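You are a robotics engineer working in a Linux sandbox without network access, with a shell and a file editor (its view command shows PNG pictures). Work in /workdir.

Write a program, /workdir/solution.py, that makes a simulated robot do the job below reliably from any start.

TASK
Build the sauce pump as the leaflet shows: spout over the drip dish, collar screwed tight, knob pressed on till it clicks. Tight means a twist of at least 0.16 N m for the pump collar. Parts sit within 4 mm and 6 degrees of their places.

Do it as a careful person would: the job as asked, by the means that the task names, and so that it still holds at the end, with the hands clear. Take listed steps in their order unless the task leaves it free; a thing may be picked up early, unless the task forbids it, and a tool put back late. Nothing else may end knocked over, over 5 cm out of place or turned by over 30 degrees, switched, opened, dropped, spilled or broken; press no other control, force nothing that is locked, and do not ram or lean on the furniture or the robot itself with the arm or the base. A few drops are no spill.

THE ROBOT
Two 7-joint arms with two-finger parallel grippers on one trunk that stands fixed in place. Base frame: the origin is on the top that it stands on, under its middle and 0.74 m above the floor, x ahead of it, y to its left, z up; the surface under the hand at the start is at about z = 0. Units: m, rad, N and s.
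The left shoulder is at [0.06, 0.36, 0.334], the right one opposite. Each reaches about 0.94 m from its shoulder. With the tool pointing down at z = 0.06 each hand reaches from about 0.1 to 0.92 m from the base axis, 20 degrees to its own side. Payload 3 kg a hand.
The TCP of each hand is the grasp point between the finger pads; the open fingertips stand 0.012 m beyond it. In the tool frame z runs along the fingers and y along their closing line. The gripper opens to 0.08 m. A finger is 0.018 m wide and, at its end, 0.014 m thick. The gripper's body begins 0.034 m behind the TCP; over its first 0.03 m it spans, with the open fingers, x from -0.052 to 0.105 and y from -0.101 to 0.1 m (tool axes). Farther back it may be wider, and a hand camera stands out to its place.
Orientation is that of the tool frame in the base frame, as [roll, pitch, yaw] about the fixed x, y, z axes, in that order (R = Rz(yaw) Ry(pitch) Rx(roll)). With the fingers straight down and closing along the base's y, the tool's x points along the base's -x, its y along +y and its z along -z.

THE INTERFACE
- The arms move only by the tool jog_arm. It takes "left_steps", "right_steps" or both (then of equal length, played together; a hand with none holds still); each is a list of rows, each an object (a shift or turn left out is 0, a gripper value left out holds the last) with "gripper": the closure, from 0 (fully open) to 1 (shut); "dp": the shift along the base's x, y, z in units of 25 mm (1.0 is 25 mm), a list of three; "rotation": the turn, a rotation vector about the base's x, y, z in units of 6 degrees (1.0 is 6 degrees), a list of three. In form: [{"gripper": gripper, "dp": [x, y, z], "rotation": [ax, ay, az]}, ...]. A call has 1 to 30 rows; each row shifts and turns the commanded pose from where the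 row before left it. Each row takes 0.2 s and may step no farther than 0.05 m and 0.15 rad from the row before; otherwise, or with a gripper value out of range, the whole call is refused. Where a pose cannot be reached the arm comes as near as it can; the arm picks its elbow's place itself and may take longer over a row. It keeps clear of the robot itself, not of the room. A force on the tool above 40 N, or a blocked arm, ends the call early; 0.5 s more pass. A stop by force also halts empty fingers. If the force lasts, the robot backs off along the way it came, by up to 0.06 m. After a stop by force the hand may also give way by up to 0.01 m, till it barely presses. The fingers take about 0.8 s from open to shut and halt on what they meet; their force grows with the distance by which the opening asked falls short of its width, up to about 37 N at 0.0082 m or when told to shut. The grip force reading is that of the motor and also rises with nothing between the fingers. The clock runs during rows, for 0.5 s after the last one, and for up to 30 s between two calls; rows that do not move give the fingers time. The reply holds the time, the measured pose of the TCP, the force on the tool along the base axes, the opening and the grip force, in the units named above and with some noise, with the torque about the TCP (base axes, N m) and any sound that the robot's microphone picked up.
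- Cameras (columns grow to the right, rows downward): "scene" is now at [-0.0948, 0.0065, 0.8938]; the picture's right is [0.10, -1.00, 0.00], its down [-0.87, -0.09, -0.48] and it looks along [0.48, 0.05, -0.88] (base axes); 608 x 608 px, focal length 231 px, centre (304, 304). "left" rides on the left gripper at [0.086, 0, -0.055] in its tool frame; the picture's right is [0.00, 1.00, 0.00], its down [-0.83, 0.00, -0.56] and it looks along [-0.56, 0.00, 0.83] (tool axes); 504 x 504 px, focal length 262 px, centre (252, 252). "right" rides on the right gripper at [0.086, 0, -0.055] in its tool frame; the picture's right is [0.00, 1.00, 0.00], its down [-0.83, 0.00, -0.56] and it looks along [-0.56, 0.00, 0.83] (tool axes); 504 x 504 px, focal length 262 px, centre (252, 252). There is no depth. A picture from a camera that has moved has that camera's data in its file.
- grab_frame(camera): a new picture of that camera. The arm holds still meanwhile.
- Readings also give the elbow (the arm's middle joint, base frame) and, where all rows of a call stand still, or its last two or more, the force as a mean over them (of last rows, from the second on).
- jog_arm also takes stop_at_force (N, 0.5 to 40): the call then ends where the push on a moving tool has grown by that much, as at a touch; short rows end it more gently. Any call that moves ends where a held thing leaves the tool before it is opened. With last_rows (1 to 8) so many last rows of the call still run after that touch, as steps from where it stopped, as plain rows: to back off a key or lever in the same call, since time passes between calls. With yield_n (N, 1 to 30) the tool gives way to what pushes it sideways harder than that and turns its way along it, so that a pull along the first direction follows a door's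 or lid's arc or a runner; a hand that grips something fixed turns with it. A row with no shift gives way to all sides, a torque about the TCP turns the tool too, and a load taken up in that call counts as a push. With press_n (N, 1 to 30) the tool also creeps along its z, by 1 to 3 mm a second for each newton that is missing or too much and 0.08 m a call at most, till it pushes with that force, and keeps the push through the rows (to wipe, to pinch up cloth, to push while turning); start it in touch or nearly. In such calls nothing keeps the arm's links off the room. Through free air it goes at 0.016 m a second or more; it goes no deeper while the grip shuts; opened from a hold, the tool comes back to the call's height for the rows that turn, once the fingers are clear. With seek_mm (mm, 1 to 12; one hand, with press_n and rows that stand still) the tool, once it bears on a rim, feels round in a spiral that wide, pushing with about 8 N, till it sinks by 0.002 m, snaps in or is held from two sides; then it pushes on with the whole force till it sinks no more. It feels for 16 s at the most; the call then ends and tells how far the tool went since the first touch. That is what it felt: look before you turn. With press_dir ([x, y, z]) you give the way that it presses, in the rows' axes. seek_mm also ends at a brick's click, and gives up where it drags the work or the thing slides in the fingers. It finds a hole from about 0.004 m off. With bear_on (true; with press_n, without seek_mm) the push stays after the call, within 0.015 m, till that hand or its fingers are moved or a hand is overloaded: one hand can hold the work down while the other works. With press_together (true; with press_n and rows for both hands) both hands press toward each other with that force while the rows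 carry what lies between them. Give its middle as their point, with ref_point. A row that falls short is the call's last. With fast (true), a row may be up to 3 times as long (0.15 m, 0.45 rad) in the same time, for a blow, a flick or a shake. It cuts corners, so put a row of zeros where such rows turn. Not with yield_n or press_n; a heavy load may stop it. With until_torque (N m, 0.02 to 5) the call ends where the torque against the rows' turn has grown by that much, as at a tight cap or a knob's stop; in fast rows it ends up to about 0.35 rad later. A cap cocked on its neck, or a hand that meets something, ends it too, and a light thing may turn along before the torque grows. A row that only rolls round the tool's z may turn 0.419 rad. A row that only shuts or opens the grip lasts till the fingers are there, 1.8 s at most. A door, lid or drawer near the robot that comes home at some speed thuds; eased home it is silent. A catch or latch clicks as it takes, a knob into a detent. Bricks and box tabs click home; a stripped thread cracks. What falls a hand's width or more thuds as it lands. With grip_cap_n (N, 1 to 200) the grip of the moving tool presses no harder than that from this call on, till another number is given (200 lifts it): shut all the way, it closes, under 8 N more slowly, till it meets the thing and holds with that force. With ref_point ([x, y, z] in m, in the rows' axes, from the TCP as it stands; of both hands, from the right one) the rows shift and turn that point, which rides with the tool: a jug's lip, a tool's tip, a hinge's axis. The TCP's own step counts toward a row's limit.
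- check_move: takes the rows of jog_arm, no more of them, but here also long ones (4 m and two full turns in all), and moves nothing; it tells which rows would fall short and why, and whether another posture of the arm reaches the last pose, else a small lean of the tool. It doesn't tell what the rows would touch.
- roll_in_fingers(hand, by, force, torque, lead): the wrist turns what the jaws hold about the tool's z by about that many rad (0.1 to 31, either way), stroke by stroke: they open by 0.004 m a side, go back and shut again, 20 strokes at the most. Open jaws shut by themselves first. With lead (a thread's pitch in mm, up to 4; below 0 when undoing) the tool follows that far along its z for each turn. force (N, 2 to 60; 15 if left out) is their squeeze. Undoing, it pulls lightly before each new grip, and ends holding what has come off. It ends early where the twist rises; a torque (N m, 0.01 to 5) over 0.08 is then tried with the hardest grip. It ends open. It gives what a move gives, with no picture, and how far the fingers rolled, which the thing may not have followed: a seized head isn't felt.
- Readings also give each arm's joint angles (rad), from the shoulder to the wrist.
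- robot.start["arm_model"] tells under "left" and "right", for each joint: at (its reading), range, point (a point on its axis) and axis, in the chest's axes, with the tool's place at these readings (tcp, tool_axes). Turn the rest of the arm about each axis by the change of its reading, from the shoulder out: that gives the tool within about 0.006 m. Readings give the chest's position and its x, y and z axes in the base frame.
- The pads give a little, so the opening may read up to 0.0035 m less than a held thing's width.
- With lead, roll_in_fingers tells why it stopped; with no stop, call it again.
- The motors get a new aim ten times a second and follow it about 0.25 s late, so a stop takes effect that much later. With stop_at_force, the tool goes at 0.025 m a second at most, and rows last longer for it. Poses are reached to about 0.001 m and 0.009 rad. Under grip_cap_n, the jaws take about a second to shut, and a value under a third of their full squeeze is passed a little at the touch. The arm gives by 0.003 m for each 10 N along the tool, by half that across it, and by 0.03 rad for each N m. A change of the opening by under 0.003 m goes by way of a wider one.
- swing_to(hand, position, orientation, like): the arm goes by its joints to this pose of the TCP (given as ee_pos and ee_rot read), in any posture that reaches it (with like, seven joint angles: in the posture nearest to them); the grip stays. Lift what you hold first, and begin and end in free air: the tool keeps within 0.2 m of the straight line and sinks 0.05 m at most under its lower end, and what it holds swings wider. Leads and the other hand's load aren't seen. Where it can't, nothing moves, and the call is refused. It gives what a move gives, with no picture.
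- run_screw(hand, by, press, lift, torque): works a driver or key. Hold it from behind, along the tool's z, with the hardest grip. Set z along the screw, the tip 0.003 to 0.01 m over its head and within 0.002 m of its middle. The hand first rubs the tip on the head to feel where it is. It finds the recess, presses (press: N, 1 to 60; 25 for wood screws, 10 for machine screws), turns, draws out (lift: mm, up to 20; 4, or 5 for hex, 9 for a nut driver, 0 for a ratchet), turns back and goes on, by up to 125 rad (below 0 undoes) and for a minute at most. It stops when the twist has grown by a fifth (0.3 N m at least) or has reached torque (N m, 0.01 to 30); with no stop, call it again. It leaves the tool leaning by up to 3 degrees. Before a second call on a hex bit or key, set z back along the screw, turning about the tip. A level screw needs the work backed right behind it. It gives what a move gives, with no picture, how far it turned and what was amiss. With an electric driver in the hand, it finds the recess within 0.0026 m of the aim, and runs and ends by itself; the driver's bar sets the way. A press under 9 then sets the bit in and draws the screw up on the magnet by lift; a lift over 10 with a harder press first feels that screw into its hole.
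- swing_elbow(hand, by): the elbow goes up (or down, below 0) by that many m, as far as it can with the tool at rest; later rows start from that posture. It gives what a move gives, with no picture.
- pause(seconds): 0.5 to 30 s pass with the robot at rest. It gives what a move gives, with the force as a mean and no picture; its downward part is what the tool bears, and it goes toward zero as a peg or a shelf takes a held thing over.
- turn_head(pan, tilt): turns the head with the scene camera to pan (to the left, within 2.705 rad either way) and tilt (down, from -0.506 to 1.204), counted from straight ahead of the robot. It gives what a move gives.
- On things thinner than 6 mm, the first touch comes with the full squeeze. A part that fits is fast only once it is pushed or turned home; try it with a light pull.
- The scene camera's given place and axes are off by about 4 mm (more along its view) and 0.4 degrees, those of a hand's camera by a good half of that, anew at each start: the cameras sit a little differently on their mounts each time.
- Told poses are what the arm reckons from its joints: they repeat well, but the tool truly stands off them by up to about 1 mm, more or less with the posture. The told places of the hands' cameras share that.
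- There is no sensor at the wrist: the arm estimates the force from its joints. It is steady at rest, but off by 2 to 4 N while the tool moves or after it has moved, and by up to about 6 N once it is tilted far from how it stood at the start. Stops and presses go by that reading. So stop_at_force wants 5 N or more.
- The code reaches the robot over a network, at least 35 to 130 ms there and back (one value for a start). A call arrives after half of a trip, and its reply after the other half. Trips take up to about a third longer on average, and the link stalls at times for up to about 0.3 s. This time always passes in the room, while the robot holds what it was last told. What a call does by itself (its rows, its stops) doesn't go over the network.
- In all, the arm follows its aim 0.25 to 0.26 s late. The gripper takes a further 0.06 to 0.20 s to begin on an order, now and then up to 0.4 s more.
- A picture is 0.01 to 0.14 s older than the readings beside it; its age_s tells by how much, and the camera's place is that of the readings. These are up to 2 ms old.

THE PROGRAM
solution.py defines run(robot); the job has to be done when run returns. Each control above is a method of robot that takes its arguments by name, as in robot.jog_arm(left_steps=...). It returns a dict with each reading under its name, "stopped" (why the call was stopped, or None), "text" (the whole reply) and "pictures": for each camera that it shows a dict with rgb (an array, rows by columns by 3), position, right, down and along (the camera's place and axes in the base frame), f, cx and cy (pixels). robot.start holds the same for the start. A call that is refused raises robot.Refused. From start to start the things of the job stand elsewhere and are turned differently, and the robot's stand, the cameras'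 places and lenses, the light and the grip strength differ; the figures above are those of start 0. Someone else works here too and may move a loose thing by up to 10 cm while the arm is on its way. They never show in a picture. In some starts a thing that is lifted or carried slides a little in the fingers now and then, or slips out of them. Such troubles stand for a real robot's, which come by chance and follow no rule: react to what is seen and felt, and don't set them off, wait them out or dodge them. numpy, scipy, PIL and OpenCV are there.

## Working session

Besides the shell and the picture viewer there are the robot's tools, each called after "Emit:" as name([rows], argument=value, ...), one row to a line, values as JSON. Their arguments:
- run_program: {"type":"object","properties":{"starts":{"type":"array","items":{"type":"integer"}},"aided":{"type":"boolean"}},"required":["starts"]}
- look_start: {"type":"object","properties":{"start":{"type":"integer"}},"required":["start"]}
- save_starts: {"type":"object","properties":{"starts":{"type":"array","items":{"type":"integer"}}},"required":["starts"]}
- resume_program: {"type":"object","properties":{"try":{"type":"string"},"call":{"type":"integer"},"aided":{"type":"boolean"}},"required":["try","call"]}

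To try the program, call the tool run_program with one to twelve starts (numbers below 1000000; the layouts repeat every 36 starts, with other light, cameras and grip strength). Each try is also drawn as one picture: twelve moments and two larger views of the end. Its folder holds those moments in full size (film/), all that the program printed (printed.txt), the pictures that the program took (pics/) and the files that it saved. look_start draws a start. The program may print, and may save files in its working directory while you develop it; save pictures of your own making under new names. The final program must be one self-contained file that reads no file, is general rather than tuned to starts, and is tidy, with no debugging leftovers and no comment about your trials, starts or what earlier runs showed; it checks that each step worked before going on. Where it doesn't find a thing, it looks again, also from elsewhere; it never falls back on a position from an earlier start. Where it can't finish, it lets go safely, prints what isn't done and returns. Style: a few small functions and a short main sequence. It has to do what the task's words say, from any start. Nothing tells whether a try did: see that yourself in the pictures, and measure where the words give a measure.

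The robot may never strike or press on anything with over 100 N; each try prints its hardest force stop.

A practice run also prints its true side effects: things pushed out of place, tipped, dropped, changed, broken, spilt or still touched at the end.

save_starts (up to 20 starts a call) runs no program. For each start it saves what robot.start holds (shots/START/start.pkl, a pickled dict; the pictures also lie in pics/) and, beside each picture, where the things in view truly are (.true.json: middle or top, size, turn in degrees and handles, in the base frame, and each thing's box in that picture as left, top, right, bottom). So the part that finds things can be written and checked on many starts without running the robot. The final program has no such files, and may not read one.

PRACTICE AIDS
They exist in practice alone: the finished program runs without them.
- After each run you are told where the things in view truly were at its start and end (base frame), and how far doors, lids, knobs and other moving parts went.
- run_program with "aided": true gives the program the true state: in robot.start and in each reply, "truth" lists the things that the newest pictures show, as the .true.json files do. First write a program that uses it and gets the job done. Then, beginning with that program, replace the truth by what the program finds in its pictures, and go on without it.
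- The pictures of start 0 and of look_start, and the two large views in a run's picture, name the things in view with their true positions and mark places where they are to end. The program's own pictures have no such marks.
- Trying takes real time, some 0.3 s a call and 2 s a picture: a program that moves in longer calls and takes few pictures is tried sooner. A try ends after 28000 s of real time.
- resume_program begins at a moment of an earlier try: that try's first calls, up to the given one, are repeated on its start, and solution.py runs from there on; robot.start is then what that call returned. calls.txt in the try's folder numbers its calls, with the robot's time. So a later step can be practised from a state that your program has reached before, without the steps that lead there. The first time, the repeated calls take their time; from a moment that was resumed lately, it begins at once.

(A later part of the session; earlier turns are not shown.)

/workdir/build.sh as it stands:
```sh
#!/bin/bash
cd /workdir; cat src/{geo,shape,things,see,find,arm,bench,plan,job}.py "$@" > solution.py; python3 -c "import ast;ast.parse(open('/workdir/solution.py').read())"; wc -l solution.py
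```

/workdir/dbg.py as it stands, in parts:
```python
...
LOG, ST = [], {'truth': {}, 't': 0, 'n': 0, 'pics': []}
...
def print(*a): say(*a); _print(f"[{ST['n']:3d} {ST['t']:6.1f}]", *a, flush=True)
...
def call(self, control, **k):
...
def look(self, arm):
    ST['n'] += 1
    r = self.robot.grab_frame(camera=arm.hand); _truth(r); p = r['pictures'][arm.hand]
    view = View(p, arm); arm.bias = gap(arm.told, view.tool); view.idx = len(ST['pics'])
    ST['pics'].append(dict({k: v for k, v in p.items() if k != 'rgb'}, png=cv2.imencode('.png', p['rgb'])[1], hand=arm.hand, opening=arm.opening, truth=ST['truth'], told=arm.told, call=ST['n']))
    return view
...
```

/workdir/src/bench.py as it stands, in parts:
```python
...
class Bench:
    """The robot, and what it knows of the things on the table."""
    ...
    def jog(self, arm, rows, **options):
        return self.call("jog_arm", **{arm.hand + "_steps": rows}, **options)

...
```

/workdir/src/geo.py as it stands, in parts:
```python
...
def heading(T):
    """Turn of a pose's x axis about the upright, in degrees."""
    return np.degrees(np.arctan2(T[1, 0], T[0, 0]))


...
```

View /workdir/v/a.png

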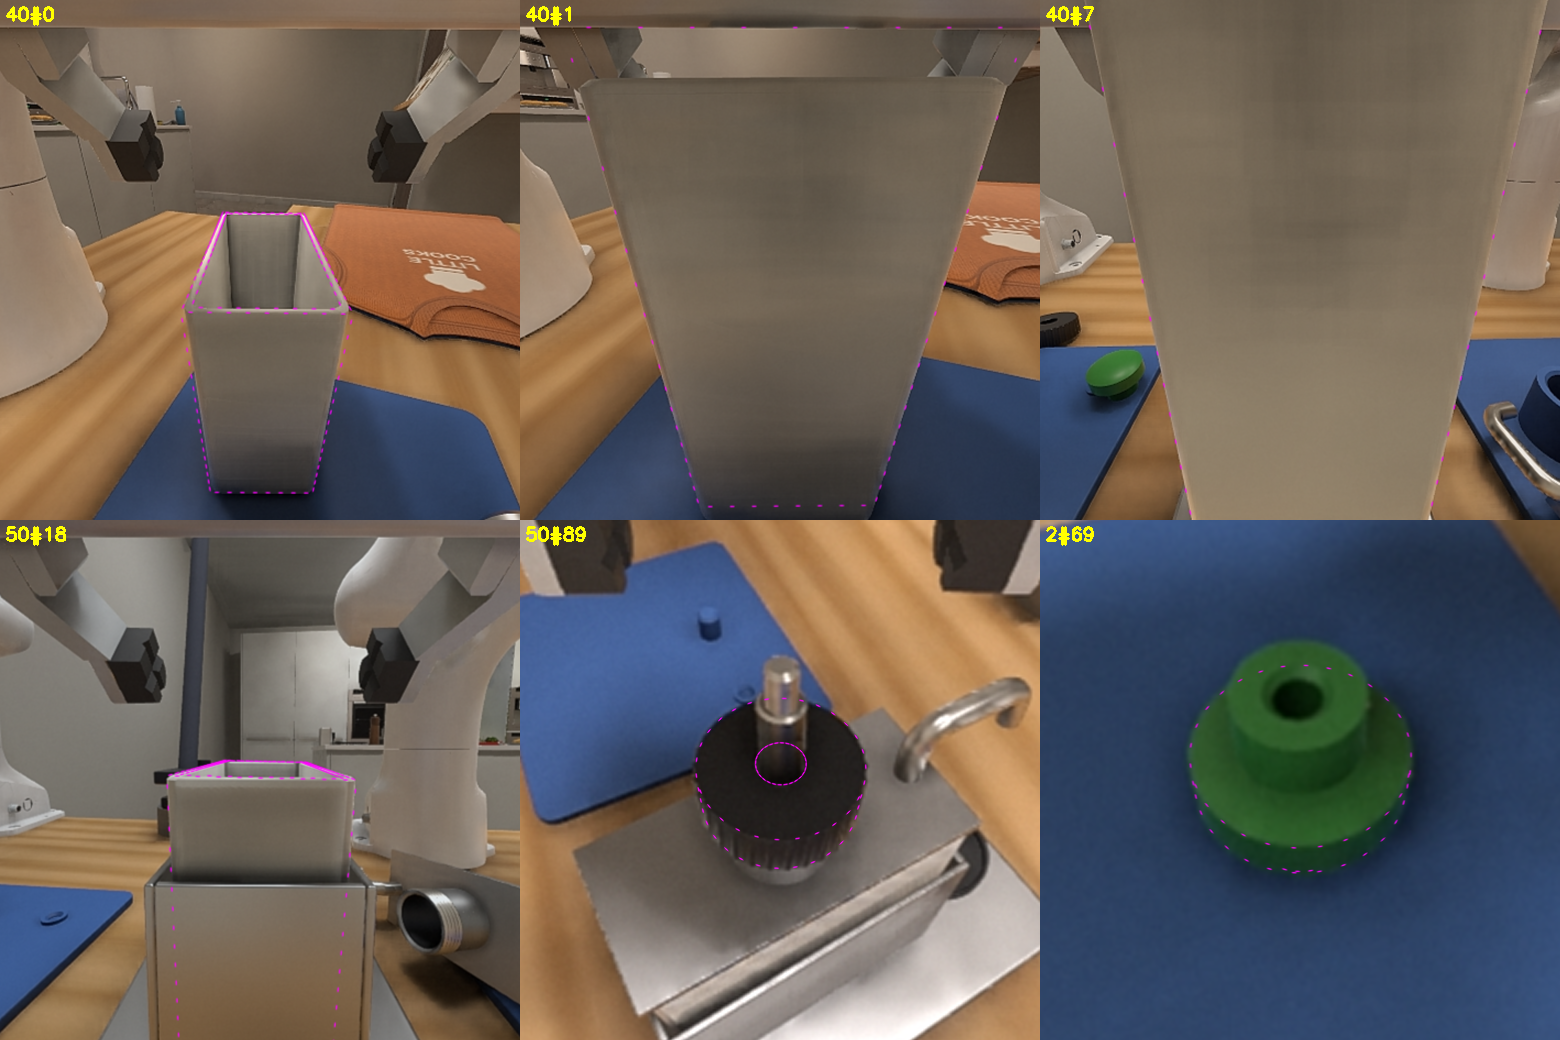

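```bash
cd /workdir && W=190 ./lg 023 50 208 254 | grep -v ' 0.30[0-9] \| 1.0 -> '; W=170 ./lg 023 50 288 500 'torque|Mishap|confirm|STOP'; grep -o "hand': 'right'.*\|stopped in row.*" runs/023_start50/full.txt | grep -i torque | sed -n '1,4p'; tail -c 600 runs/023_start50/calls.txt
```

```text
[208 372.3] #75 s_load collar moved [0.1 -0. 0.2] [-0.1 0.1 0.] sup 0.81 | err [-1.5 1.1 -0.4] tilt 0.4/0 yaw 4/-132.0
[209 374.4] R swing_to -> [460.4 57.5 155.3] w44.9 F [-1.1 -0.4 -0.8] 
[210 375.8] R swing_to -> [393.7 198.5 247.8] w44.9 F [0.7 -1.1 0.] 
[211 376.9] R swing_to -> [326.7 202.4 255.8] w44.9 F [1.2 -0.3 -0.7] 
[212 376.9] #76 s_load collar moved [-0.2 0.2 -0.2] [-0. -0.1 -0.] sup 0.84 | err [-1.7 1.1 -1.5] tilt 0.1/0 yaw -11/-146.0
[212 376.9] #77 s_built body moved [-0. 1.6 0.2] sup 0.68 | err [-1.3 0.8 -0.9] tilt 0.0/0 yaw -176/-85.0
[212 376.9] #78 s_built plunger moved [-0. -1. 0.1] sup 0.53 | err [-1.3 0.4 -0.8] tilt 0.0/0 yaw -176/-3.0
[213 379.5] R jog 3 [5.4 -44.7 0.] {saf 15} -> [331.5 157. 255.3] w44.9 F [-0.1 1.2 0.6] 
[214 384.5] R jog 22 [0.4 0.7 -32.7] {saf 6} -> [331.4 157.3 221.9] w44.9 F [0.1 -0.4 1.7] 
[215 384.5] #79 s_load collar moved [0. 0.1 -0.] [-0.1 -0.1 -0.] sup 0.77 | err [-1.5 0.7 -1.5] tilt 0.1/0 yaw -11/-147.0
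[215 384.5] #80 s_built body moved [0. 2.2 0.4] sup 0.73 | err [-1.3 1.3 -0.7] tilt 0.0/0 yaw -176/-85.0
[215 384.5] #81 s_built plunger moved [-0. -1. 0.3] sup 0.48 | err [-1.3 0.4 -0.7] tilt 0.0/0 yaw -176/-3.0
[216 385.6] R jog 1 [0.2 0.7 -0.] {saf 15} -> [331.8 157.8 222.3] w44.9 F [0.9 -0.6 1.3] 
[217 390.3] R jog 21 [0.1 -0.2 -30.5] {saf 6} -> [331.9 157. 190.7] w44.9 F [0. -0.2 -0.3] 
[218 390.3] #82 s_load collar moved [0.1 0. -0.1] [-0. -0.1 0.] sup 0.85 | err [-1.5 1.3 -0.8] tilt 0.2/0 yaw -11/-147.0
[218 390.3] #83 s_built body moved [0.2 2.2 0.6] sup 0.72 | err [-1.1 1.3 -0.5] tilt 0.0/0 yaw -176/-85.0
[219 391.4] R jog 1 [-0.2 0.6 -0.] {saf 15} -> [331.6 158.7 190.8] w44.9 F [0.4 -1.8 0.8] 
[220 393.3] R jog 7 [-0.1 -0.6 -9.8] {saf 6} -> [331.8 158. 181.3] w44.9 F [1.3 -0.3 1.3] 
[222 397.6] R jog 4 [0.1 0.4 70.] {saf 20} -> [331.3 158.1 251.4] w55.9 F [1. -0.2 -1.4] 
[223 397.6] #84 s_built body moved [3.2 2.2 0.2] sup 0.77 | err [-1. 1.1 -0.9] tilt 0.0/0 yaw -175/-85.0
[223 397.6] #85 confirm collar moved [0.4 -0.3 -0.] [0. -0. -0.] sup 0.74 | err [-1.2 0.6 -0.9] tilt 0.0/0 yaw -175/-146.0
[223 397.6] ===== tighten collar
[224 399.3] R jog 1  0.275 -> [331.5 157.9 251.1] w57.9 F [0.8 -0.4 -1.2] 
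[225 400.2] R swing_to -> [330.7 158.7 250.6] w57.9 F [0.6 -0.6 -0.5] 
[226 400.2] #86 s_built body moved [3.4 2.3 0.3] sup 0.76 | err [-0.8 1.1 -0.8] tilt 0.0/0 yaw -175/-85.0
[227 401.3] R jog 1 [4.1 1.5 -10.] {saf 15} -> [335. 159.3 240.7] w57.9 F [-1.1 -0.7 1.2] 
[228 402.5] R jog 1 [-0.4 0.7 -15.2] {saf 15} -> [334.4 160.2 225.3] w57.9 F [-0.2 0.4 0.5] 
[229 402.5] #87 s_built body moved [3.3 2.4 0.1] sup 0.77 | err [-0.9 1.3 -0.9] tilt 0.0/0 yaw -175/-85.0
[230 403.6] R jog 1 [0.1 -0.2 -10.] {saf 15} -> [333.8 160.3 214.8] w57.9 F [0.5 -0.3 0.8] 
[231 405.3] R jog 2 [0.7 -0.3 -29.4] {saf 15} -> [334.6 160.2 185.4] w57.9 F [0.4 0.8 0.7] 
[232 407.9] R jog 11 [-0.1 -0.2 -10.] {saf 5} -> [335.2 160.1 179.6] w57.9 F [0.3 -1.4 1.6] STOP10 force 
[233 408.6] R jog 1 [0. 0. 0.5] {saf 15} -> [335.2 160.2 179.6] w57.9 F [0.3 -1.4 1.5] 
[235 411.9] R jog 7  -> [335.3 159.8 180.8] w55.9 F [-0.2 0.3 -0.2] 
[237 420.4] R jog 30  {until_torque 0.25} -> [333.8 159.4 179.6] w44.7 F [0.3 -1. 1.6] STOP23 torque 
[239 423.7] R jog 9  -> [333. 160.1 180.3] w55.7 F [0.2 0.3 -0.3] 
[241 429.3] R jog 14  {until_torque 0.25} -> [333.6 159.8 179.6] w44.7 F [0.3 0. 0.7] 
[243 431.4] R jog 3  -> [333.7 159.9 179.8] w55.7 F [0.1 -1.2 -0.6] 
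[245 436.3] R jog 30  {until_torque 0.25} -> [334.2 159.4 179.5] w44.4 F [0.3 -0.8 1.2] STOP9 torque 
[247 439.1] R jog 4  -> [334.2 159.8 179.8] w56.5 F [-0.7 -0.3 -0.4] 
[249 445.0] R jog 14  {until_torque 0.25} -> [334.4 159.7 179.5] w45.1 F [0.7 -0.8 0.9] STOP14 torque 
[251 447.1] R jog 2  -> [335. 159.9 179.8] w56.1 F [1.3 -0.7 -0.2] 
[253 450.4] R jog 14  {until_torque 0.25} -> [334.2 159.9 179.6] w44.7 F [1. -0.9 0.2] STOP6 torque 
[290 519.7] R jog 30  {until_torque 0.25} -> [333. 161.4 179.8] w44.9 F [1.3 -1.7 -0.4] STOP15 torque 
[294 525.5] R jog 14  {until_torque 0.25} -> [333. 161.9 179.7] w45.1 F [-0.1 -1.2 -0.1] STOP4 torque 
[298 532.6] R jog 14  {until_torque 0.25} -> [333.4 161.6 179.8] w44.7 F [0.4 -0.1 0.8] 
[302 538.9] R jog 30  {until_torque 0.25} -> [333.5 161.5 180.] w44.9 F [0.3 -0.8 -0.7] STOP8 torque 
[306 547.2] R jog 14  {until_torque 0.25} -> [333.8 161.9 179.8] w44.7 F [-1.2 0.3 -0.5] STOP11 torque 
[310 555.0] R jog 14  {until_torque 0.25} -> [334.3 162.2 179.7] w44.4 F [-0.9 0.8 0.5] STOP11 torque 
[313 559.3] #95 confirm collar moved [-0.1 0. 5.1] [0.7 -0.1 0.] sup 0.78 | err [-2.4 -0.2 -1.8] tilt 0.7/0 yaw -176/62.0
[322 572.4] R jog 10 [0.2 -0.1 -9.9] {saf 5} -> [332.4 161.5 179.5] w58.3 F [-1. -1.2 -1.] STOP10 force 
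[327 584.1] R jog 30  {until_torque 0.8} -> [331.8 161.5 181.7] w45.1 F [0.8 1.7 5.9] 
[331 596.9] R jog 30  {until_torque 0.8} -> [331.8 161. 180.3] w44.7 F [1.9 -2.3 -0.4] 
[331 596.9] Mishap: the collar doesn't sit in its place.
[367 646.9] R jog 10 [0. 0.8 -9.7] {saf 5} -> [332. 162.4 179.8] w57.6 F [-0.4 -1.6 1.] STOP9 force 
[372 657.4] R jog 30  {until_torque 0.25} -> [332.2 160.5 179.7] w44.4 F [-0.4 -3. -1.] STOP16 torque 
[376 667.3] R jog 14  {until_torque 0.25} -> [332.1 160.7 179.6] w44.9 F [0.5 -3.4 0.6] 
[380 674.2] R jog 30  {until_torque 0.25} -> [332.3 160.6 179.6] w44.4 F [0.1 -0.5 0.1] STOP7 torque 
[384 682.5] R jog 14  {until_torque 0.25} -> [332.5 160.5 179.5] w44.7 F [-0.3 1. 0.1] STOP14 torque 
[388 690.0] R jog 14  {until_torque 0.25} -> [333. 160.3 179.6] w45.1 F [0. -0.9 0.] STOP10 torque 
[391 694.5] #101 confirm collar moved [-0.4 -0.2 4.9] [-0.1 -0.5 0.] sup 0.68 | err [-1.8 -1.5 -2.1] tilt 0.5/0 yaw -176/-62.0
[400 707.2] R jog 10 [-0.2 0.4 -9.7] {saf 5} -> [332.4 160.6 179.9] w58.1 F [0.2 0.1 1.4] STOP9 force 
[405 719.3] R jog 30  {until_torque 0.8} -> [331.2 160.8 181.6] w44.9 F [0.4 0.4 3.] 
[409 731.2] R jog 30  {until_torque 0.8} -> [331.7 160. 180.3] w45.1 F [1.2 0.1 -0.3] 
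[409 731.2] Mishap: the collar doesn't sit in its place.
[444 780.3] R jog 11 [0.1 -1.3 -10.6] {saf 5} -> [331.6 162.4 179.9] w58.1 F [0.1 -0.1 0.4] STOP9 force 
[449 792.7] R jog 30  {until_torque 0.25} -> [331.6 161.6 180.2] w44.7 F [1.4 -1.9 0.2] STOP24 torque 
[453 801.3] R jog 14  {until_torque 0.25} -> [331.2 160.8 180.] w44.9 F [0.3 -2.3 -0.7] 
[457 807.2] R jog 30  {until_torque 0.25} -> [331.5 160.9 179.6] w44.9 F [-0.3 -0.8 -0.3] STOP5 torque 
[461 814.8] R jog 14  {until_torque 0.25} -> [331.5 160.7 180.] w45.1 F [-0.7 -3.2 -0.1] 
[465 822.2] R jog 30  {until_torque 0.25} -> [331.9 160.8 180.1] w44.9 F [-0.1 0.2 0.6] STOP10 torque 
[469 829.8] R jog 14  {until_torque 0.25} -> [331.9 160.9 180.1] w44.4 F [-0.3 -0.4 0.2] 
[473 839.9] R jog 30  {until_torque 0.25} -> [332.2 160.3 180.2] w45.1 F [1.1 -0.7 0.5] STOP19 torque 
[477 848.4] R jog 14  {until_torque 0.25} -> [331.8 159.9 180.1] w44.7 F [0.2 -0.9 -0.2] 
[481 856.0] R jog 30  {until_torque 0.25} -> [332.3 160.5 180.] w44.9 F [-0.4 0.6 -0.9] STOP11 torque 
[485 864.9] R jog 14  {until_torque 0.25} -> [332.6 159.9 179.9] w44.4 F [-0.8 0.5 0.5] STOP14 torque 
[489 872.5] R jog 14  {until_torque 0.25} -> [332.2 160.1 180.2] w44.9 F [-1.2 1. 0.] 
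[493 884.2] R jog 30  {until_torque 0.25} -> [332.7 160.4 179.9] w43.6 F [-0.1 -1.5 -0.6] STOP27 torque 
[497 890.9] R jog 14  {until_torque 0.25} -> [332.4 160.4 180.] w44.4 F [-0.1 -0.6 0.9] STOP4 torque 
stopped in row 23 (right hand): the torque grew by the amount asked; the commanded pose is now the measured one 
stopped in row 9 (right hand): the torque grew by the amount asked; the commanded pose is now the measured one 
stopped in row 14 (right hand): the torque grew by the amount asked; the commanded pose is now the measured one 
stopped in row 6 (right hand): the torque grew by the amount asked; the commanded pose is now the measured one 
.7 s jog_arm
501 895.8 s jog_arm
502 896.8 s jog_arm
503 900.1 s jog_arm
504 900.2 s grab_frame
505 904.7 s swing_to
506 907.5 s swing_to
507 908.7 s jog_arm
508 911.7 s swing_to
509 913.3 s swing_to
510 913.4 s grab_frame
511 915.5 s jog_arm
512 918.3 s jog_arm
513 919.9 s jog_arm
514 920.0 s grab_frame
515 923.1 s jog_arm
516 923.2 s grab_frame
517 925.9 s swing_to
518 926.0 s grab_frame
519 928.3 s jog_arm
520 931.3 s jog_arm
521 931.3 s grab_frame
522 932.3 s jog_arm
523 935.1 s jog_arm
524 936.7 s jog_arm
525 938.5 s jog_arm
526 941.9 s jog_arm
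527 942.0 s grab_frame
528 944.7 s swing_to
```

```bash
cd /workdir && cat exp.py; sed -n 234,238p runs/023_start50/calls.txt; W=190 ./lg 023 50 234 237
```

```text
def run(robot):
    print(list(robot.start.keys()))
    try:
        st = pickle.load(open('/workdir/runs/019_start7/log.pkl','rb'))[2]; print('file ok', len(st))
    except Exception as e: print('nofile', e)
    b = Bench(robot); a = b.arms[1]
    def show(r):
        print('   q7', round(a.q[6],2), 'Tq', np.round(r['right_ft_torque'],3), 'F', np.round(r['right_ft_force'],1))
    def tr():
        b.look(a); print({n:(x['centre'],x['yaw'],x['tilt']) for n,x in ST['truth'].items() if n in ('collar','body','jar')})
    tr()
    for k in range(14):
        r = b.jog(a, [{"rotation": (a.told[:3, 2] * np.degrees(.16) / 6).tolist()}]*2); show(r)
        if k%3==2: tr()
    tr()
234 409.8 s jog_arm
235 411.9 s jog_arm
236 413.5 s jog_arm
237 420.4 s jog_arm
238 421.4 s jog_arm
[234 409.8] R jog 1  0.300 -> [335.2 160.1 179.6] w55.9 F [-0.1 -1. 0.8] 
[235 411.9] R jog 7  -> [335.3 159.8 180.8] w55.9 F [-0.2 0.3 -0.2] 
[236 413.5] R jog 1  1.0 -> [335. 160.3 180.6] w44.9 F [-1. 0.1 -0.3] 
[237 420.4] R jog 30  {until_torque 0.25} -> [333.8 159.4 179.6] w44.7 F [0.3 -1. 1.6] STOP23 torque 
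```

```bash
cd /workdir && cat > exp.py <<'E'

def run(robot):
    b = Bench(robot); a = b.arms[1]
    def show(r, tag=''):
        print(tag, 'q', a.q.round(2), 'Tq', np.round(r['right_ft_torque'],3), 'F', np.round(r['right_ft_force'],1), r['stopped'] or '', 'rz', round(heading(a.told),1))
    def tr():
        b.look(a); print({n:(x['centre'],x['yaw'],x['tilt']) for n,x in ST['truth'].items() if n in ('collar','body','jar')})
    print(a.low, a.high)
    tr(); show(b.call('pause', seconds=.5))
    for k in range(10):
        r = b.jog(a, [{"rotation": (a.told[:3, 2] * np.degrees(.15) / 6).tolist()}]*3); show(r)
        if k%3==2: show(b.call('pause', seconds=.5), 'rest')
    tr()
    for k in range(2):
        r = b.call('roll_in_fingers', hand='right', by=12, force=30, torque=.25); show(r, 'RIF'); print(r['text'][:700]); tr()
E
./build.sh dbg.py exp.py
```

```text
1508 solution.py
```

Emit:
resume_program(try="023_start50", call=236, aided=true)

```text
start 50: the program ran to its end; ended at 524 s after 20 calls; force stops 0; side effects: pump plunger is still touched; picture: runs/024_start50/film.png
truly, at the start (base frame, m): pump stand middle [0.304, 0.156, 0.05], turned -85.0 degrees; sauce jar middle [0.245, 0.418, 0.066], turned -79.0 degrees; pump body middle [0.262, 0.306, 0.03], turned -22.0 degrees; valve ball middle [0.459, -0.083, 0.008], turned 15.0 degrees; pump spring middle [0.218, -0.193, 0.038], turned 131.0 degrees; pump plunger middle [0.272, -0.251, 0.01], turned -2.0 degrees; pump collar middle [0.413, 0.009, 0.017], turned -132.0 degrees; pump knob middle [0.332, -0.247, 0.015], turned 10.0 degrees; pump leaflet middle [0.604, 0.112, 0.133], turned -87.0 degrees; pump jar board middle [0.332, 0.391, 0.024], turned -90.0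 degrees; pump parts board middle [0.332, -0.07, 0.014], turned -90.0 degrees
truly, at the end (base frame, m): pump stand middle [0.304, 0.156, 0.05], turned -85.0 degrees; sauce jar middle [0.334, 0.159, 0.073], turned -86.0 degrees; pump body middle [0.313, 0.157, 0.097], turned -85.0 degrees; pump plunger middle [0.334, 0.159, 0.162], turned -23.0 degrees; pump collar middle [0.334, 0.159, 0.163], turned -145.0 degrees; pump knob middle [0.332, -0.247, 0.015], turned 10.0 degrees; pump leaflet middle [0.604, 0.112, 0.133], turned -87.0 degrees; pump jar board middle [0.332, 0.391, 0.024], turned -90.0 degrees; pump parts board middle [0.332, -0.07, 0.014], turned -90.0 degrees
0.7]  rz -134.7
[ 13  427.3]  q [ 0.92  0.32  0.17  2.07 -0.07  0.76  0.79] Tq [-0.18  0.06  0.11] F [-4.  -2.4  0.2]  rz -160.7
[ 14  428.4] rest q [ 0.92  0.32  0.17  2.07 -0.06  0.76  0.79] Tq [-0.07  0.08  0.07] F [-4.1 -3.   0.2]  rz -160.9
[ 15  429.6]  q [ 0.97  0.31  0.11  2.08 -0.04  0.75  1.22] Tq [-0.17  0.07  0.34] F [-2.5 -1.3  0. ]  rz 173.6
[ 16  429.6] {'jar': ([0.335, 0.16, 0.073], -86.0, 0), 'body': ([0.314, 0.159, 0.097], -87.0, 0), 'collar': ([0.335, 0.159, 0.169], -43.0, 0)}
[ 17  496.1] RIF q [ 0.8   0.32  0.3   2.08 -0.14  0.74  0.78] Tq [ 0.07 -0.05  0.09] F [-0.2 -0.3  0.7]  rz -156.8
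[ 17  496.1] t: 496.1
left_ee_pos: [0.4332, 0.3599, 0.6435]
left_ee_rot: [-3.138, 0.239, -3.142]
left_ft_force: [0.8, 0.2, 1.5]
left_mean force: [0.74, 0.09, 1.52]
left_ft_torque: [-0.07, 0.17, 0.1]
left_grip_width: 0.0378
left_grasp_force: 0.0
left_joint angles: [0.0, -0.597, 0.0, 1.897, 0.003, 1.602, 0.0]
left_elbow: [-0.0491, 0.36, 0.6421]
right_ee_pos: [0.3337, 0.1589, 0.1798]
right_ee_rot: [3.136, 0.01, -2.736]
right_ft_force: [-0.2, -0.3, 0.7]
right_mean force: [-0.42, -0.4, 0.9]
right_ft_torque: [0.07, -0.05, 0.09]
right_grip_width: 0.068
right_grasp_force: 0.0
right_joint angles: [0.796, 0.319, 0.297, 2.084, -0.14, 0.744, 0.777]
right_elbow: [0.165, -0.219, 0.609]
chest position: [-0.0001, -0.000
[ 18  496.1] {'jar': ([0.334, 0.159, 0.073], -86.0, 0), 'body': ([0.313, 0.158, 0.097], -87.0, 0), 'collar': ([0.334, 0.159, 0.164], -13.0, 0)}
[ 19  523.5] RIF q [ 0.51  0.37  0.6   2.07 -0.3   0.77 -1.02] Tq [ 0.12  0.01 -0.09] F [-0.3 -1.6  0.2] the twist at the wrist rose to the torque asked for rz -47.7
[ 19  523.5] t: 523.5
left_ee_pos: [0.4332, 0.3599, 0.6435]
left_ee_rot: [-3.138, 0.239, -3.142]
left_ft_force: [0.5, 0.1, 1.3]
left_mean force: [0.59, 0.09, 1.36]
left_ft_torque: [-0.05, 0.2, 0.02]
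left_grip_width: 0.0378
left_grasp_force: 0.1
left_joint angles: [0.0, -0.597, 0.0, 1.897, 0.003, 1.602, 0.0]
left_elbow: [-0.0491, 0.36, 0.6421]
right_ee_pos: [0.3338, 0.1591, 0.1798]
right_ee_rot: [-3.133, -0.002, -0.833]
right_ft_force: [-0.3, -1.6, 0.2]
right_mean force: [-0.08, -1.46, 0.21]
right_ft_torque: [0.12, 0.01, -0.09]
right_grip_width: 0.0675
right_grasp_force: 0.1
right_joint angles: [0.506, 0.372, 0.599, 2.073, -0.304, 0.773, -1.018]
right_elbow: [0.193, -0.2329, 0.604]
chest position: [-0.000
[ 20  523.5] {'jar': ([0.334, 0.159, 0.073], -86.0, 0), 'body': ([0.313, 0.157, 0.097], -85.0, 0), 'collar': ([0.334, 0.159, 0.163], -145.0, 0)}
```

```bash
cd /workdir && grep -v '^left_\|^right_\|^chest' runs/024_start50/printed.txt | cut -c1-260 | head -40
```

```text
[  0    0.0] [-2.8623 -1.7279 -2.8623  0.1047 -2.8623 -0.576  -3.6477] [2.8623 1.7279 2.8623 3.0369 2.8623 3.1241 2.0769]
[  1    0.0] {'jar': ([0.335, 0.159, 0.073], -85.0, 0), 'body': ([0.315, 0.157, 0.097], -85.0, 0), 'collar': ([0.336, 0.159, 0.171], -146.0, 0)}
[  2  414.7]  q [ 0.36  0.42  0.75  2.05 -0.39  0.81 -3.04] Tq [-0.09  0.03  0.05] F [-0.6 -0.3 -0.7]  rz 71.0
[  3  415.9]  q [ 0.43  0.4   0.68  2.06 -0.34  0.8  -2.62] Tq [-0.11 -0.04 -0.03] F [-0.2  0.3 -0.4]  rz 45.3
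[  4  417.1]  q [ 0.5   0.38  0.61  2.06 -0.3   0.78 -2.2 ] Tq [0.09 0.15 0.01] F [ 0.  -1.   1.5]  rz 19.5
[  5  418.2]  q [ 0.56  0.36  0.54  2.06 -0.26  0.78 -1.78] Tq [-0.04 -0.04  0.14] F [ 0.2 -0.3  1. ]  rz -6.2
[  6  419.3] rest q [ 0.56  0.36  0.54  2.06 -0.26  0.78 -1.78] Tq [-0.06  0.07  0.15] F [ 0.7 -0.5  1.2]  rz -6.2
[  7  420.5]  q [ 0.62  0.35  0.48  2.06 -0.22  0.77 -1.36] Tq [ 0.18 -0.15 -0.1 ] F [ 0.  -0.5  1.5]  rz -31.9
[  8  421.6]  q [ 0.68  0.34  0.41  2.07 -0.18  0.77 -0.93] Tq [ 0.21 -0.42  0.15] F [-1.6 -1.7  0. ]  rz -57.8
[  9  422.8]  q [ 0.74  0.33  0.35  2.07 -0.15  0.76 -0.5 ] Tq [ 0.   -0.11  0.04] F [-1.2 -0.7 -0.8]  rz -83.7
[ 10  423.9] rest q [ 0.74  0.33  0.35  2.07 -0.15  0.76 -0.5 ] Tq [ 0.03 -0.14  0.1 ] F [-1.2 -0.6 -0.2]  rz -83.7
[ 11  425.0]  q [ 0.8   0.33  0.29  2.07 -0.13  0.76 -0.07] Tq [-0.17  0.07 -0.02] F [-3.  -2.  -1.2]  rz -109.2
[ 12  426.2]  q [ 0.86  0.32  0.23  2.07 -0.1   0.76  0.36] Tq [-0.13  0.18  0.24] F [-2.4 -2.1  0.7]  rz -134.7
[ 13  427.3]  q [ 0.92  0.32  0.17  2.07 -0.07  0.76  0.79] Tq [-0.18  0.06  0.11] F [-4.  -2.4  0.2]  rz -160.7
[ 14  428.4] rest q [ 0.92  0.32  0.17  2.07 -0.06  0.76  0.79] Tq [-0.07  0.08  0.07] F [-4.1 -3.   0.2]  rz -160.9
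[ 15  429.6]  q [ 0.97  0.31  0.11  2.08 -0.04  0.75  1.22] Tq [-0.17  0.07  0.34] F [-2.5 -1.3  0. ]  rz 173.6
[ 16  429.6] {'jar': ([0.335, 0.16, 0.073], -86.0, 0), 'body': ([0.314, 0.159, 0.097], -87.0, 0), 'collar': ([0.335, 0.159, 0.169], -43.0, 0)}
[ 17  496.1] RIF q [ 0.8   0.32  0.3   2.08 -0.14  0.74  0.78] Tq [ 0.07 -0.05  0.09] F [-0.2 -0.3  0.7]  rz -156.8
[ 17  496.1] t: 496.1
[ 18  496.1] {'jar': ([0.334, 0.159, 0.073], -86.0, 0), 'body': ([0.313, 0.158, 0.097], -87.0, 0), 'collar': ([0.334, 0.159, 0.164], -13.0, 0)}
[ 19  523.5] RIF q [ 0.51  0.37  0.6   2.07 -0.3   0.77 -1.02] Tq [ 0.12  0.01 -0.09] F [-0.3 -1.6  0.2] the twist at the wrist rose to the torque asked for rz -47.7
[ 19  523.5] t: 523.5
[ 20  523.5] {'jar': ([0.334, 0.159, 0.073], -86.0, 0), 'body': ([0.313, 0.157, 0.097], -85.0, 0), 'collar': ([0.334, 0.159, 0.163], -145.0, 0)}
```

```bash
cd /workdir && for r in 020_start7 021_start7 021_start3 022_start3 023_start2 023_start40 023_start66 023_start50; do echo $r; cat runs/$r/full.txt runs/$r/printed.txt 2>/dev/null | grep -E 'confirm collar' | sed 's/.*err/err/' | sort -u; done; for s in 2 40 66; do W=150 ./lg 023 $s 0 999 'until_torque'; done
```

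```text
020_start7
021_start7
021_start3
022_start3
err [ 0.7  2.2 -0.4] tilt 0.0/0 yaw 165/-106.0
err [-0.5  1.4 -0.4] tilt 0.0/0 yaw 164/-105.0
023_start2
err [-0.2  1.8  0.5] tilt 0.0/0 yaw -173/-164.0
err [0.3 0.9 0.6] tilt 0.0/0 yaw -174/-165.0
023_start40
err [ 0.4  0.4 -1.6] tilt 0.0/0 yaw -179/53.0
err [ 0.6 -0.2 -1.8] tilt 0.0/0 yaw -180/55.0
023_start66
err [ 0.9 -0.7  0.2] tilt 0.0/0 yaw -174/147.0
err [0.6 1.2 0.4] tilt 0.0/0 yaw -175/145.0
023_start50
err [-1.1 -1.4 -1. ] tilt 0.0/0 yaw -176/97.0
err [-1.2  0.6 -0.9] tilt 0.0/0 yaw -175/-146.0
err [-1.8 -1.5 -2.1] tilt 0.5/0 yaw -176/-62.0
err [-1.8 -1.8 -2. ] tilt 0.8/0 yaw -176/-158.0
err [-2.4 -0.2 -1.8] tilt 0.7/0 yaw -176/62.0
[207 379.4] L jog 30  {until_torque 0.25} -> [354.2 67.9 179.9] w45.0 F [-0.7 -1. 0.6] STOP12 torque 
[211 386.2] L jog 14  {until_torque 0.25} -> [353.9 67.8 179.8] w45.2 F [-0.3 -0.7 0.4] STOP8 torque 
[215 394.0] L jog 14  {until_torque 0.25} -> [353.7 67.9 179.9] w45.0 F [-1. -1.1 0.6] 
[219 405.3] L jog 30  {until_torque 0.25} -> [354.3 67.3 180.] w45.2 F [0.2 -1.5 1.1] 
[223 418.0] L jog 30  {until_torque 0.25} -> [354.2 67.4 179.9] w45.2 F [0.4 -1. 0.4] 
[227 428.7] L jog 30  {until_torque 0.25} -> [354. 67. 179.9] w45.2 F [0. -1.3 1.] STOP12 torque 
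[231 434.8] L jog 14  {until_torque 0.25} -> [353.9 67.5 179.9] w44.8 F [-0.7 -0.6 -0.2] STOP5 torque 
[235 442.9] L jog 14  {until_torque 0.25} -> [353.9 67.3 179.9] w44.8 F [-0.7 -1.1 0.4] 
[239 453.5] L jog 30  {until_torque 0.25} -> [353.9 66.9 180.] w43.8 F [-0.5 -0.8 1.1] STOP23 torque 
[243 460.9] L jog 14  {until_torque 0.25} -> [353.6 66.9 180.3] w43.8 F [-1.7 -0.6 0.8] STOP8 torque 
[247 465.6] L jog 14  {until_torque 0.25} -> [353.8 67.3 180.2] w44.8 F [-0.6 -0.9 1.] STOP3 torque 
[321 507.9] L jog 30  {until_torque 0.25} -> [351.7 57.7 180.5] w45.1 F [0.8 2.8 0.4] 
[325 515.5] L jog 30  {until_torque 0.25} -> [351.4 57.7 180.3] w45.4 F [0.5 1.4 0.4] STOP4 torque 
[329 523.6] L jog 14  {until_torque 0.25} -> [351.1 58.2 180.1] w45.3 F [0.6 0.8 1.1] STOP14 torque 
[333 530.6] L jog 14  {until_torque 0.25} -> [351.3 58.5 180.2] w44.6 F [2.1 0.2 -1.3] 
[337 536.8] L jog 30  {until_torque 0.25} -> [350.9 58.3 180.2] w45.3 F [0. 0.9 0.3] STOP6 torque 
[341 543.1] L jog 14  {until_torque 0.25} -> [350.9 58.6 180.2] w44.6 F [-0.1 -1.1 -1.6] STOP10 torque 
[345 551.6] L jog 14  {until_torque 0.25} -> [350.5 58.4 180.1] w44.6 F [1.6 2.2 0.2] 
[349 567.3] L jog 30  {until_torque 0.25} -> [351.2 58.3 179.9] w45.1 F [1.3 0.7 0.2] 
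[353 578.4] L jog 30  {until_torque 0.25} -> [351.1 58.9 180.3] w45.1 F [0.7 0.6 -0.4] STOP20 torque 
[357 586.7] L jog 14  {until_torque 0.25} -> [351.1 59. 180.3] w43.8 F [1. 0.2 0.4] 
[361 593.7] L jog 30  {until_torque 0.25} -> [350.8 58.7 180.2] w44.6 F [1.7 0. -0.2] STOP11 torque 
[365 600.0] L jog 14  {until_torque 0.25} -> [351.2 58.9 180.3] w43.8 F [0.4 2.9 -0.6] STOP7 torque 
[369 605.8] L jog 14  {until_torque 0.25} -> [351.3 59. 180.2] w43.8 F [0.9 -0.3 -0.4] STOP5 torque 
[232 405.3] R jog 30  {until_torque 0.25} -> [349.7 69.4 179.8] w44.6 F [0.7 -0.8 -0.5] STOP30 torque 
[236 415.1] R jog 14  {until_torque 0.25} -> [349.7 69.8 180.] w45.1 F [0.5 0. -0.1] STOP14 torque 
[240 422.4] R jog 14  {until_torque 0.25} -> [349.7 69.6 180.1] w44.6 F [-0.8 -0.6 -0.3] 
[244 434.8] R jog 30  {until_torque 0.25} -> [350. 69.9 180.] w44.9 F [-1.1 0. 0.1] STOP25 torque 
[248 443.6] R jog 14  {until_torque 0.25} -> [350.7 69.8 180.2] w44.6 F [-0.3 0.2 -0.2] 
[252 449.8] R jog 30  {until_torque 0.25} -> [350.9 69.6 180.1] w45.1 F [-1. -0.7 -0.1] STOP7 torque 
[256 456.6] R jog 14  {until_torque 0.25} -> [351. 69.8 180.2] w44.9 F [-0.9 0.4 0.3] 
[260 462.9] R jog 30  {until_torque 0.25} -> [351.1 69.8 180.1] w44.4 F [-0.1 -1.1 0.4] STOP7 torque 
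[264 470.6] R jog 14  {until_torque 0.25} -> [350.8 69.7 179.9] w44.6 F [-0.1 -0.1 0.4] 
[268 482.9] R jog 30  {until_torque 0.25} -> [350.7 70.1 179.9] w44.4 F [-0.5 -0.4 0.2] STOP28 torque 
[272 489.8] R jog 14  {until_torque 0.25} -> [350.6 69.6 180.] w44.6 F [-1.2 0.4 0.4] STOP5 torque 
[276 494.1] R jog 14  {until_torque 0.25} -> [350.1 68.9 180.2] w43.4 F [-0.3 -1.7 1.3] STOP2 torque 
```

```bash
cd /workdir && tail -3 runs/024_start50/calls.txt; cat > exp.py <<'E'

def run(robot):
    b = Bench(robot); a = b.arms[1]
    def tr():
        b.look(a); print({n:(x['centre'],x['yaw'],x['tilt']) for n,x in ST['truth'].items() if n in ('collar','body','jar','stand')})
    for by, tq in ((1,.25), (1,.25), (-2, 1), (22,.25), (1,.25)):
        r = b.call('roll_in_fingers', hand='right', by=by, force=30, torque=tq)
        print([k for k in r if not k.startswith(('left','right'))], r['stopped'], [l for l in r['text'].splitlines() if not l.startswith(('left','right','chest','head'))]); tr()
E
./build.sh dbg.py exp.py
```

```text
254 496.2 s grab_frame
255 523.5 s roll_in_fingers
256 523.6 s grab_frame
1501 solution.py
```

Emit:
resume_program(try="024_start50", call=256, aided=true)

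```text
start 50: the program ran to its end; ended at 589 s after 10 calls; force stops 0; side effects: none; picture: runs/025_start50/film.png
truly, at the start (base frame, m): pump stand middle [0.304, 0.156, 0.05], turned -85.0 degrees; sauce jar middle [0.245, 0.418, 0.066], turned -79.0 degrees; pump body middle [0.262, 0.306, 0.03], turned -22.0 degrees; valve ball middle [0.459, -0.083, 0.008], turned 15.0 degrees; pump spring middle [0.218, -0.193, 0.038], turned 131.0 degrees; pump plunger middle [0.272, -0.251, 0.01], turned -2.0 degrees; pump collar middle [0.413, 0.009, 0.017], turned -132.0 degrees; pump knob middle [0.332, -0.247, 0.015], turned 10.0 degrees; pump leaflet middle [0.604, 0.112, 0.133], turned -87.0 degrees; pump jar board middle [0.332, 0.391, 0.024], turned -90.0 degrees; pump parts board middle [0.332, -0.07, 0.014], turned -90.0 degrees
truly, at the end (base frame, m): pump stand middle [0.304, 0.156, 0.05], turned -85.0 degrees; sauce jar middle [0.334, 0.159, 0.073], turned -84.0 degrees; pump body middle [0.313, 0.156, 0.097], turned -83.0 degrees; pump plunger middle [0.334, 0.159, 0.162], turned -21.0 degrees; pump collar middle [0.334, 0.159, 0.163], turned -145.0 degrees; pump knob middle [0.332, -0.247, 0.015], turned 10.0 degrees; pump leaflet middle [0.604, 0.112, 0.133], turned -87.0 degrees; pump jar board middle [0.332, 0.391, 0.024], turned -90.0 degrees; pump parts board middle [0.332, -0.07, 0.014], turned -90.0 degrees
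[  1  536.8] ['stopped', 'text', 't', 'chest position', 'chest axes', 'head pan, tilt', 'fingers rolled', 'strokes', 'truth', 'pictures'] the twist at the wrist rose to the torque asked for ['t: 536.8', 'fingers rolled: 0.035', 'strokes: 2', 'stopped: the twist at the wrist rose to the torque asked for']
[  2  536.8] {'stand': ([0.304, 0.156, 0.05], -85.0, 0), 'jar': ([0.335, 0.159, 0.073], -85.0, 0), 'body': ([0.314, 0.156, 0.097], -84.0, 0), 'collar': ([0.335, 0.159, 0.163], -146.0, 0)}
[  3  549.8] ['stopped', 'text', 't', 'chest position', 'chest axes', 'head pan, tilt', 'fingers rolled', 'strokes', 'truth', 'pictures'] the twist at the wrist rose to the torque asked for ['t: 549.8', 'fingers rolled: 0.035', 'strokes: 2', 'stopped: the twist at the wrist rose to the torque asked for']
[  4  549.8] {'stand': ([0.304, 0.156, 0.05], -85.0, 0), 'jar': ([0.334, 0.159, 0.073], -84.0, 0), 'body': ([0.314, 0.157, 0.097], -83.0, 0), 'collar': ([0.334, 0.159, 0.163], -145.0, 0)}
[  5  558.2] ['stopped', 'text', 't', 'chest position', 'chest axes', 'head pan, tilt', 'fingers rolled', 'strokes', 'truth', 'pictures'] None ['t: 558.2', 'fingers rolled: -2.007', 'strokes: 2']
[  6  558.2] {'stand': ([0.304, 0.156, 0.05], -85.0, 0), 'jar': ([0.334, 0.159, 0.073], -83.0, 0), 'body': ([0.313, 0.156, 0.097], -83.0, 0), 'collar': ([0.334, 0.158, 0.164], -30.0, 0)}
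[  7  575.1] ['stopped', 'text', 't', 'chest position', 'chest axes', 'head pan, tilt', 'fingers rolled', 'strokes', 'truth', 'pictures'] the twist at the wrist rose to the torque asked for ['t: 575.1', 'fingers rolled: 1.92', 'strokes: 3', 'stopped: the twist at the wrist rose to the torque asked for']
[  8  575.1] {'stand': ([0.304, 0.156, 0.05], -85.0, 0), 'jar': ([0.334, 0.159, 0.073], -86.0, 0), 'body': ([0.313, 0.157, 0.097], -86.0, 0), 'collar': ([0.334, 0.159, 0.163], -147.0, 0)}
[  9  588.6] ['stopped', 'text', 't', 'chest position', 'chest axes', 'head pan, tilt', 'fingers rolled', 'strokes', 'truth', 'pictures'] the twist at the wrist rose to the torque asked for ['t: 588.6', 'fingers rolled: 0.035', 'strokes: 2', 'stopped: the twist at the wrist rose to the torque asked for']
[ 10  588.6] {'stand': ([0.304, 0.156, 0.05], -85.0, 0), 'jar': ([0.334, 0.159, 0.073], -84.0, 0), 'body': ([0.313, 0.156, 0.097], -83.0, 0), 'collar': ([0.334, 0.159, 0.163], -145.0, 0)}
```

```bash
cd /workdir && cut -c1-700 runs/025_start50/printed.txt
```

```text
[  1  536.8] ['stopped', 'text', 't', 'chest position', 'chest axes', 'head pan, tilt', 'fingers rolled', 'strokes', 'truth', 'pictures'] the twist at the wrist rose to the torque asked for ['t: 536.8', 'fingers rolled: 0.035', 'strokes: 2', 'stopped: the twist at the wrist rose to the torque asked for']
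[  2  536.8] {'stand': ([0.304, 0.156, 0.05], -85.0, 0), 'jar': ([0.335, 0.159, 0.073], -85.0, 0), 'body': ([0.314, 0.156, 0.097], -84.0, 0), 'collar': ([0.335, 0.159, 0.163], -146.0, 0)}
[  3  549.8] ['stopped', 'text', 't', 'chest position', 'chest axes', 'head pan, tilt', 'fingers rolled', 'strokes', 'truth', 'pictures'] the twist at the wrist rose to the torque asked for ['t: 549.8', 'fingers rolled: 0.035', 'strokes: 2', 'stopped: the twist at the wrist rose to the torque asked for']
[  4  549.8] {'stand': ([0.304, 0.156, 0.05], -85.0, 0), 'jar': ([0.334, 0.159, 0.073], -84.0, 0), 'body': ([0.314, 0.157, 0.097], -83.0, 0), 'collar': ([0.334, 0.159, 0.163], -145.0, 0)}
[  5  558.2] ['stopped', 'text', 't', 'chest position', 'chest axes', 'head pan, tilt', 'fingers rolled', 'strokes', 'truth', 'pictures'] None ['t: 558.2', 'fingers rolled: -2.007', 'strokes: 2']
[  6  558.2] {'stand': ([0.304, 0.156, 0.05], -85.0, 0), 'jar': ([0.334, 0.159, 0.073], -83.0, 0), 'body': ([0.313, 0.156, 0.097], -83.0, 0), 'collar': ([0.334, 0.158, 0.164], -30.0, 0)}
[  7  575.1] ['stopped', 'text', 't', 'chest position', 'chest axes', 'head pan, tilt', 'fingers rolled', 'strokes', 'truth', 'pictures'] the twist at the wrist rose to the torque asked for ['t: 575.1', 'fingers rolled: 1.92', 'strokes: 3', 'stopped: the twist at the wrist rose to the torque asked for']
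[  8  575.1] {'stand': ([0.304, 0.156, 0.05], -85.0, 0), 'jar': ([0.334, 0.159, 0.073], -86.0, 0), 'body': ([0.313, 0.157, 0.097], -86.0, 0), 'collar': ([0.334, 0.159, 0.163], -147.0, 0)}
[  9  588.6] ['stopped', 'text', 't', 'chest position', 'chest axes', 'head pan, tilt', 'fingers rolled', 'strokes', 'truth', 'pictures'] the twist at the wrist rose to the torque asked for ['t: 588.6', 'fingers rolled: 0.035', 'strokes: 2', 'stopped: the twist at the wrist rose to the torque asked for']
[ 10  588.6] {'stand': ([0.304, 0.156, 0.05], -85.0, 0), 'jar': ([0.334, 0.159, 0.073], -84.0, 0), 'body': ([0.313, 0.156, 0.097], -83.0, 0), 'collar': ([0.334, 0.159, 0.163], -145.0, 0)}
```

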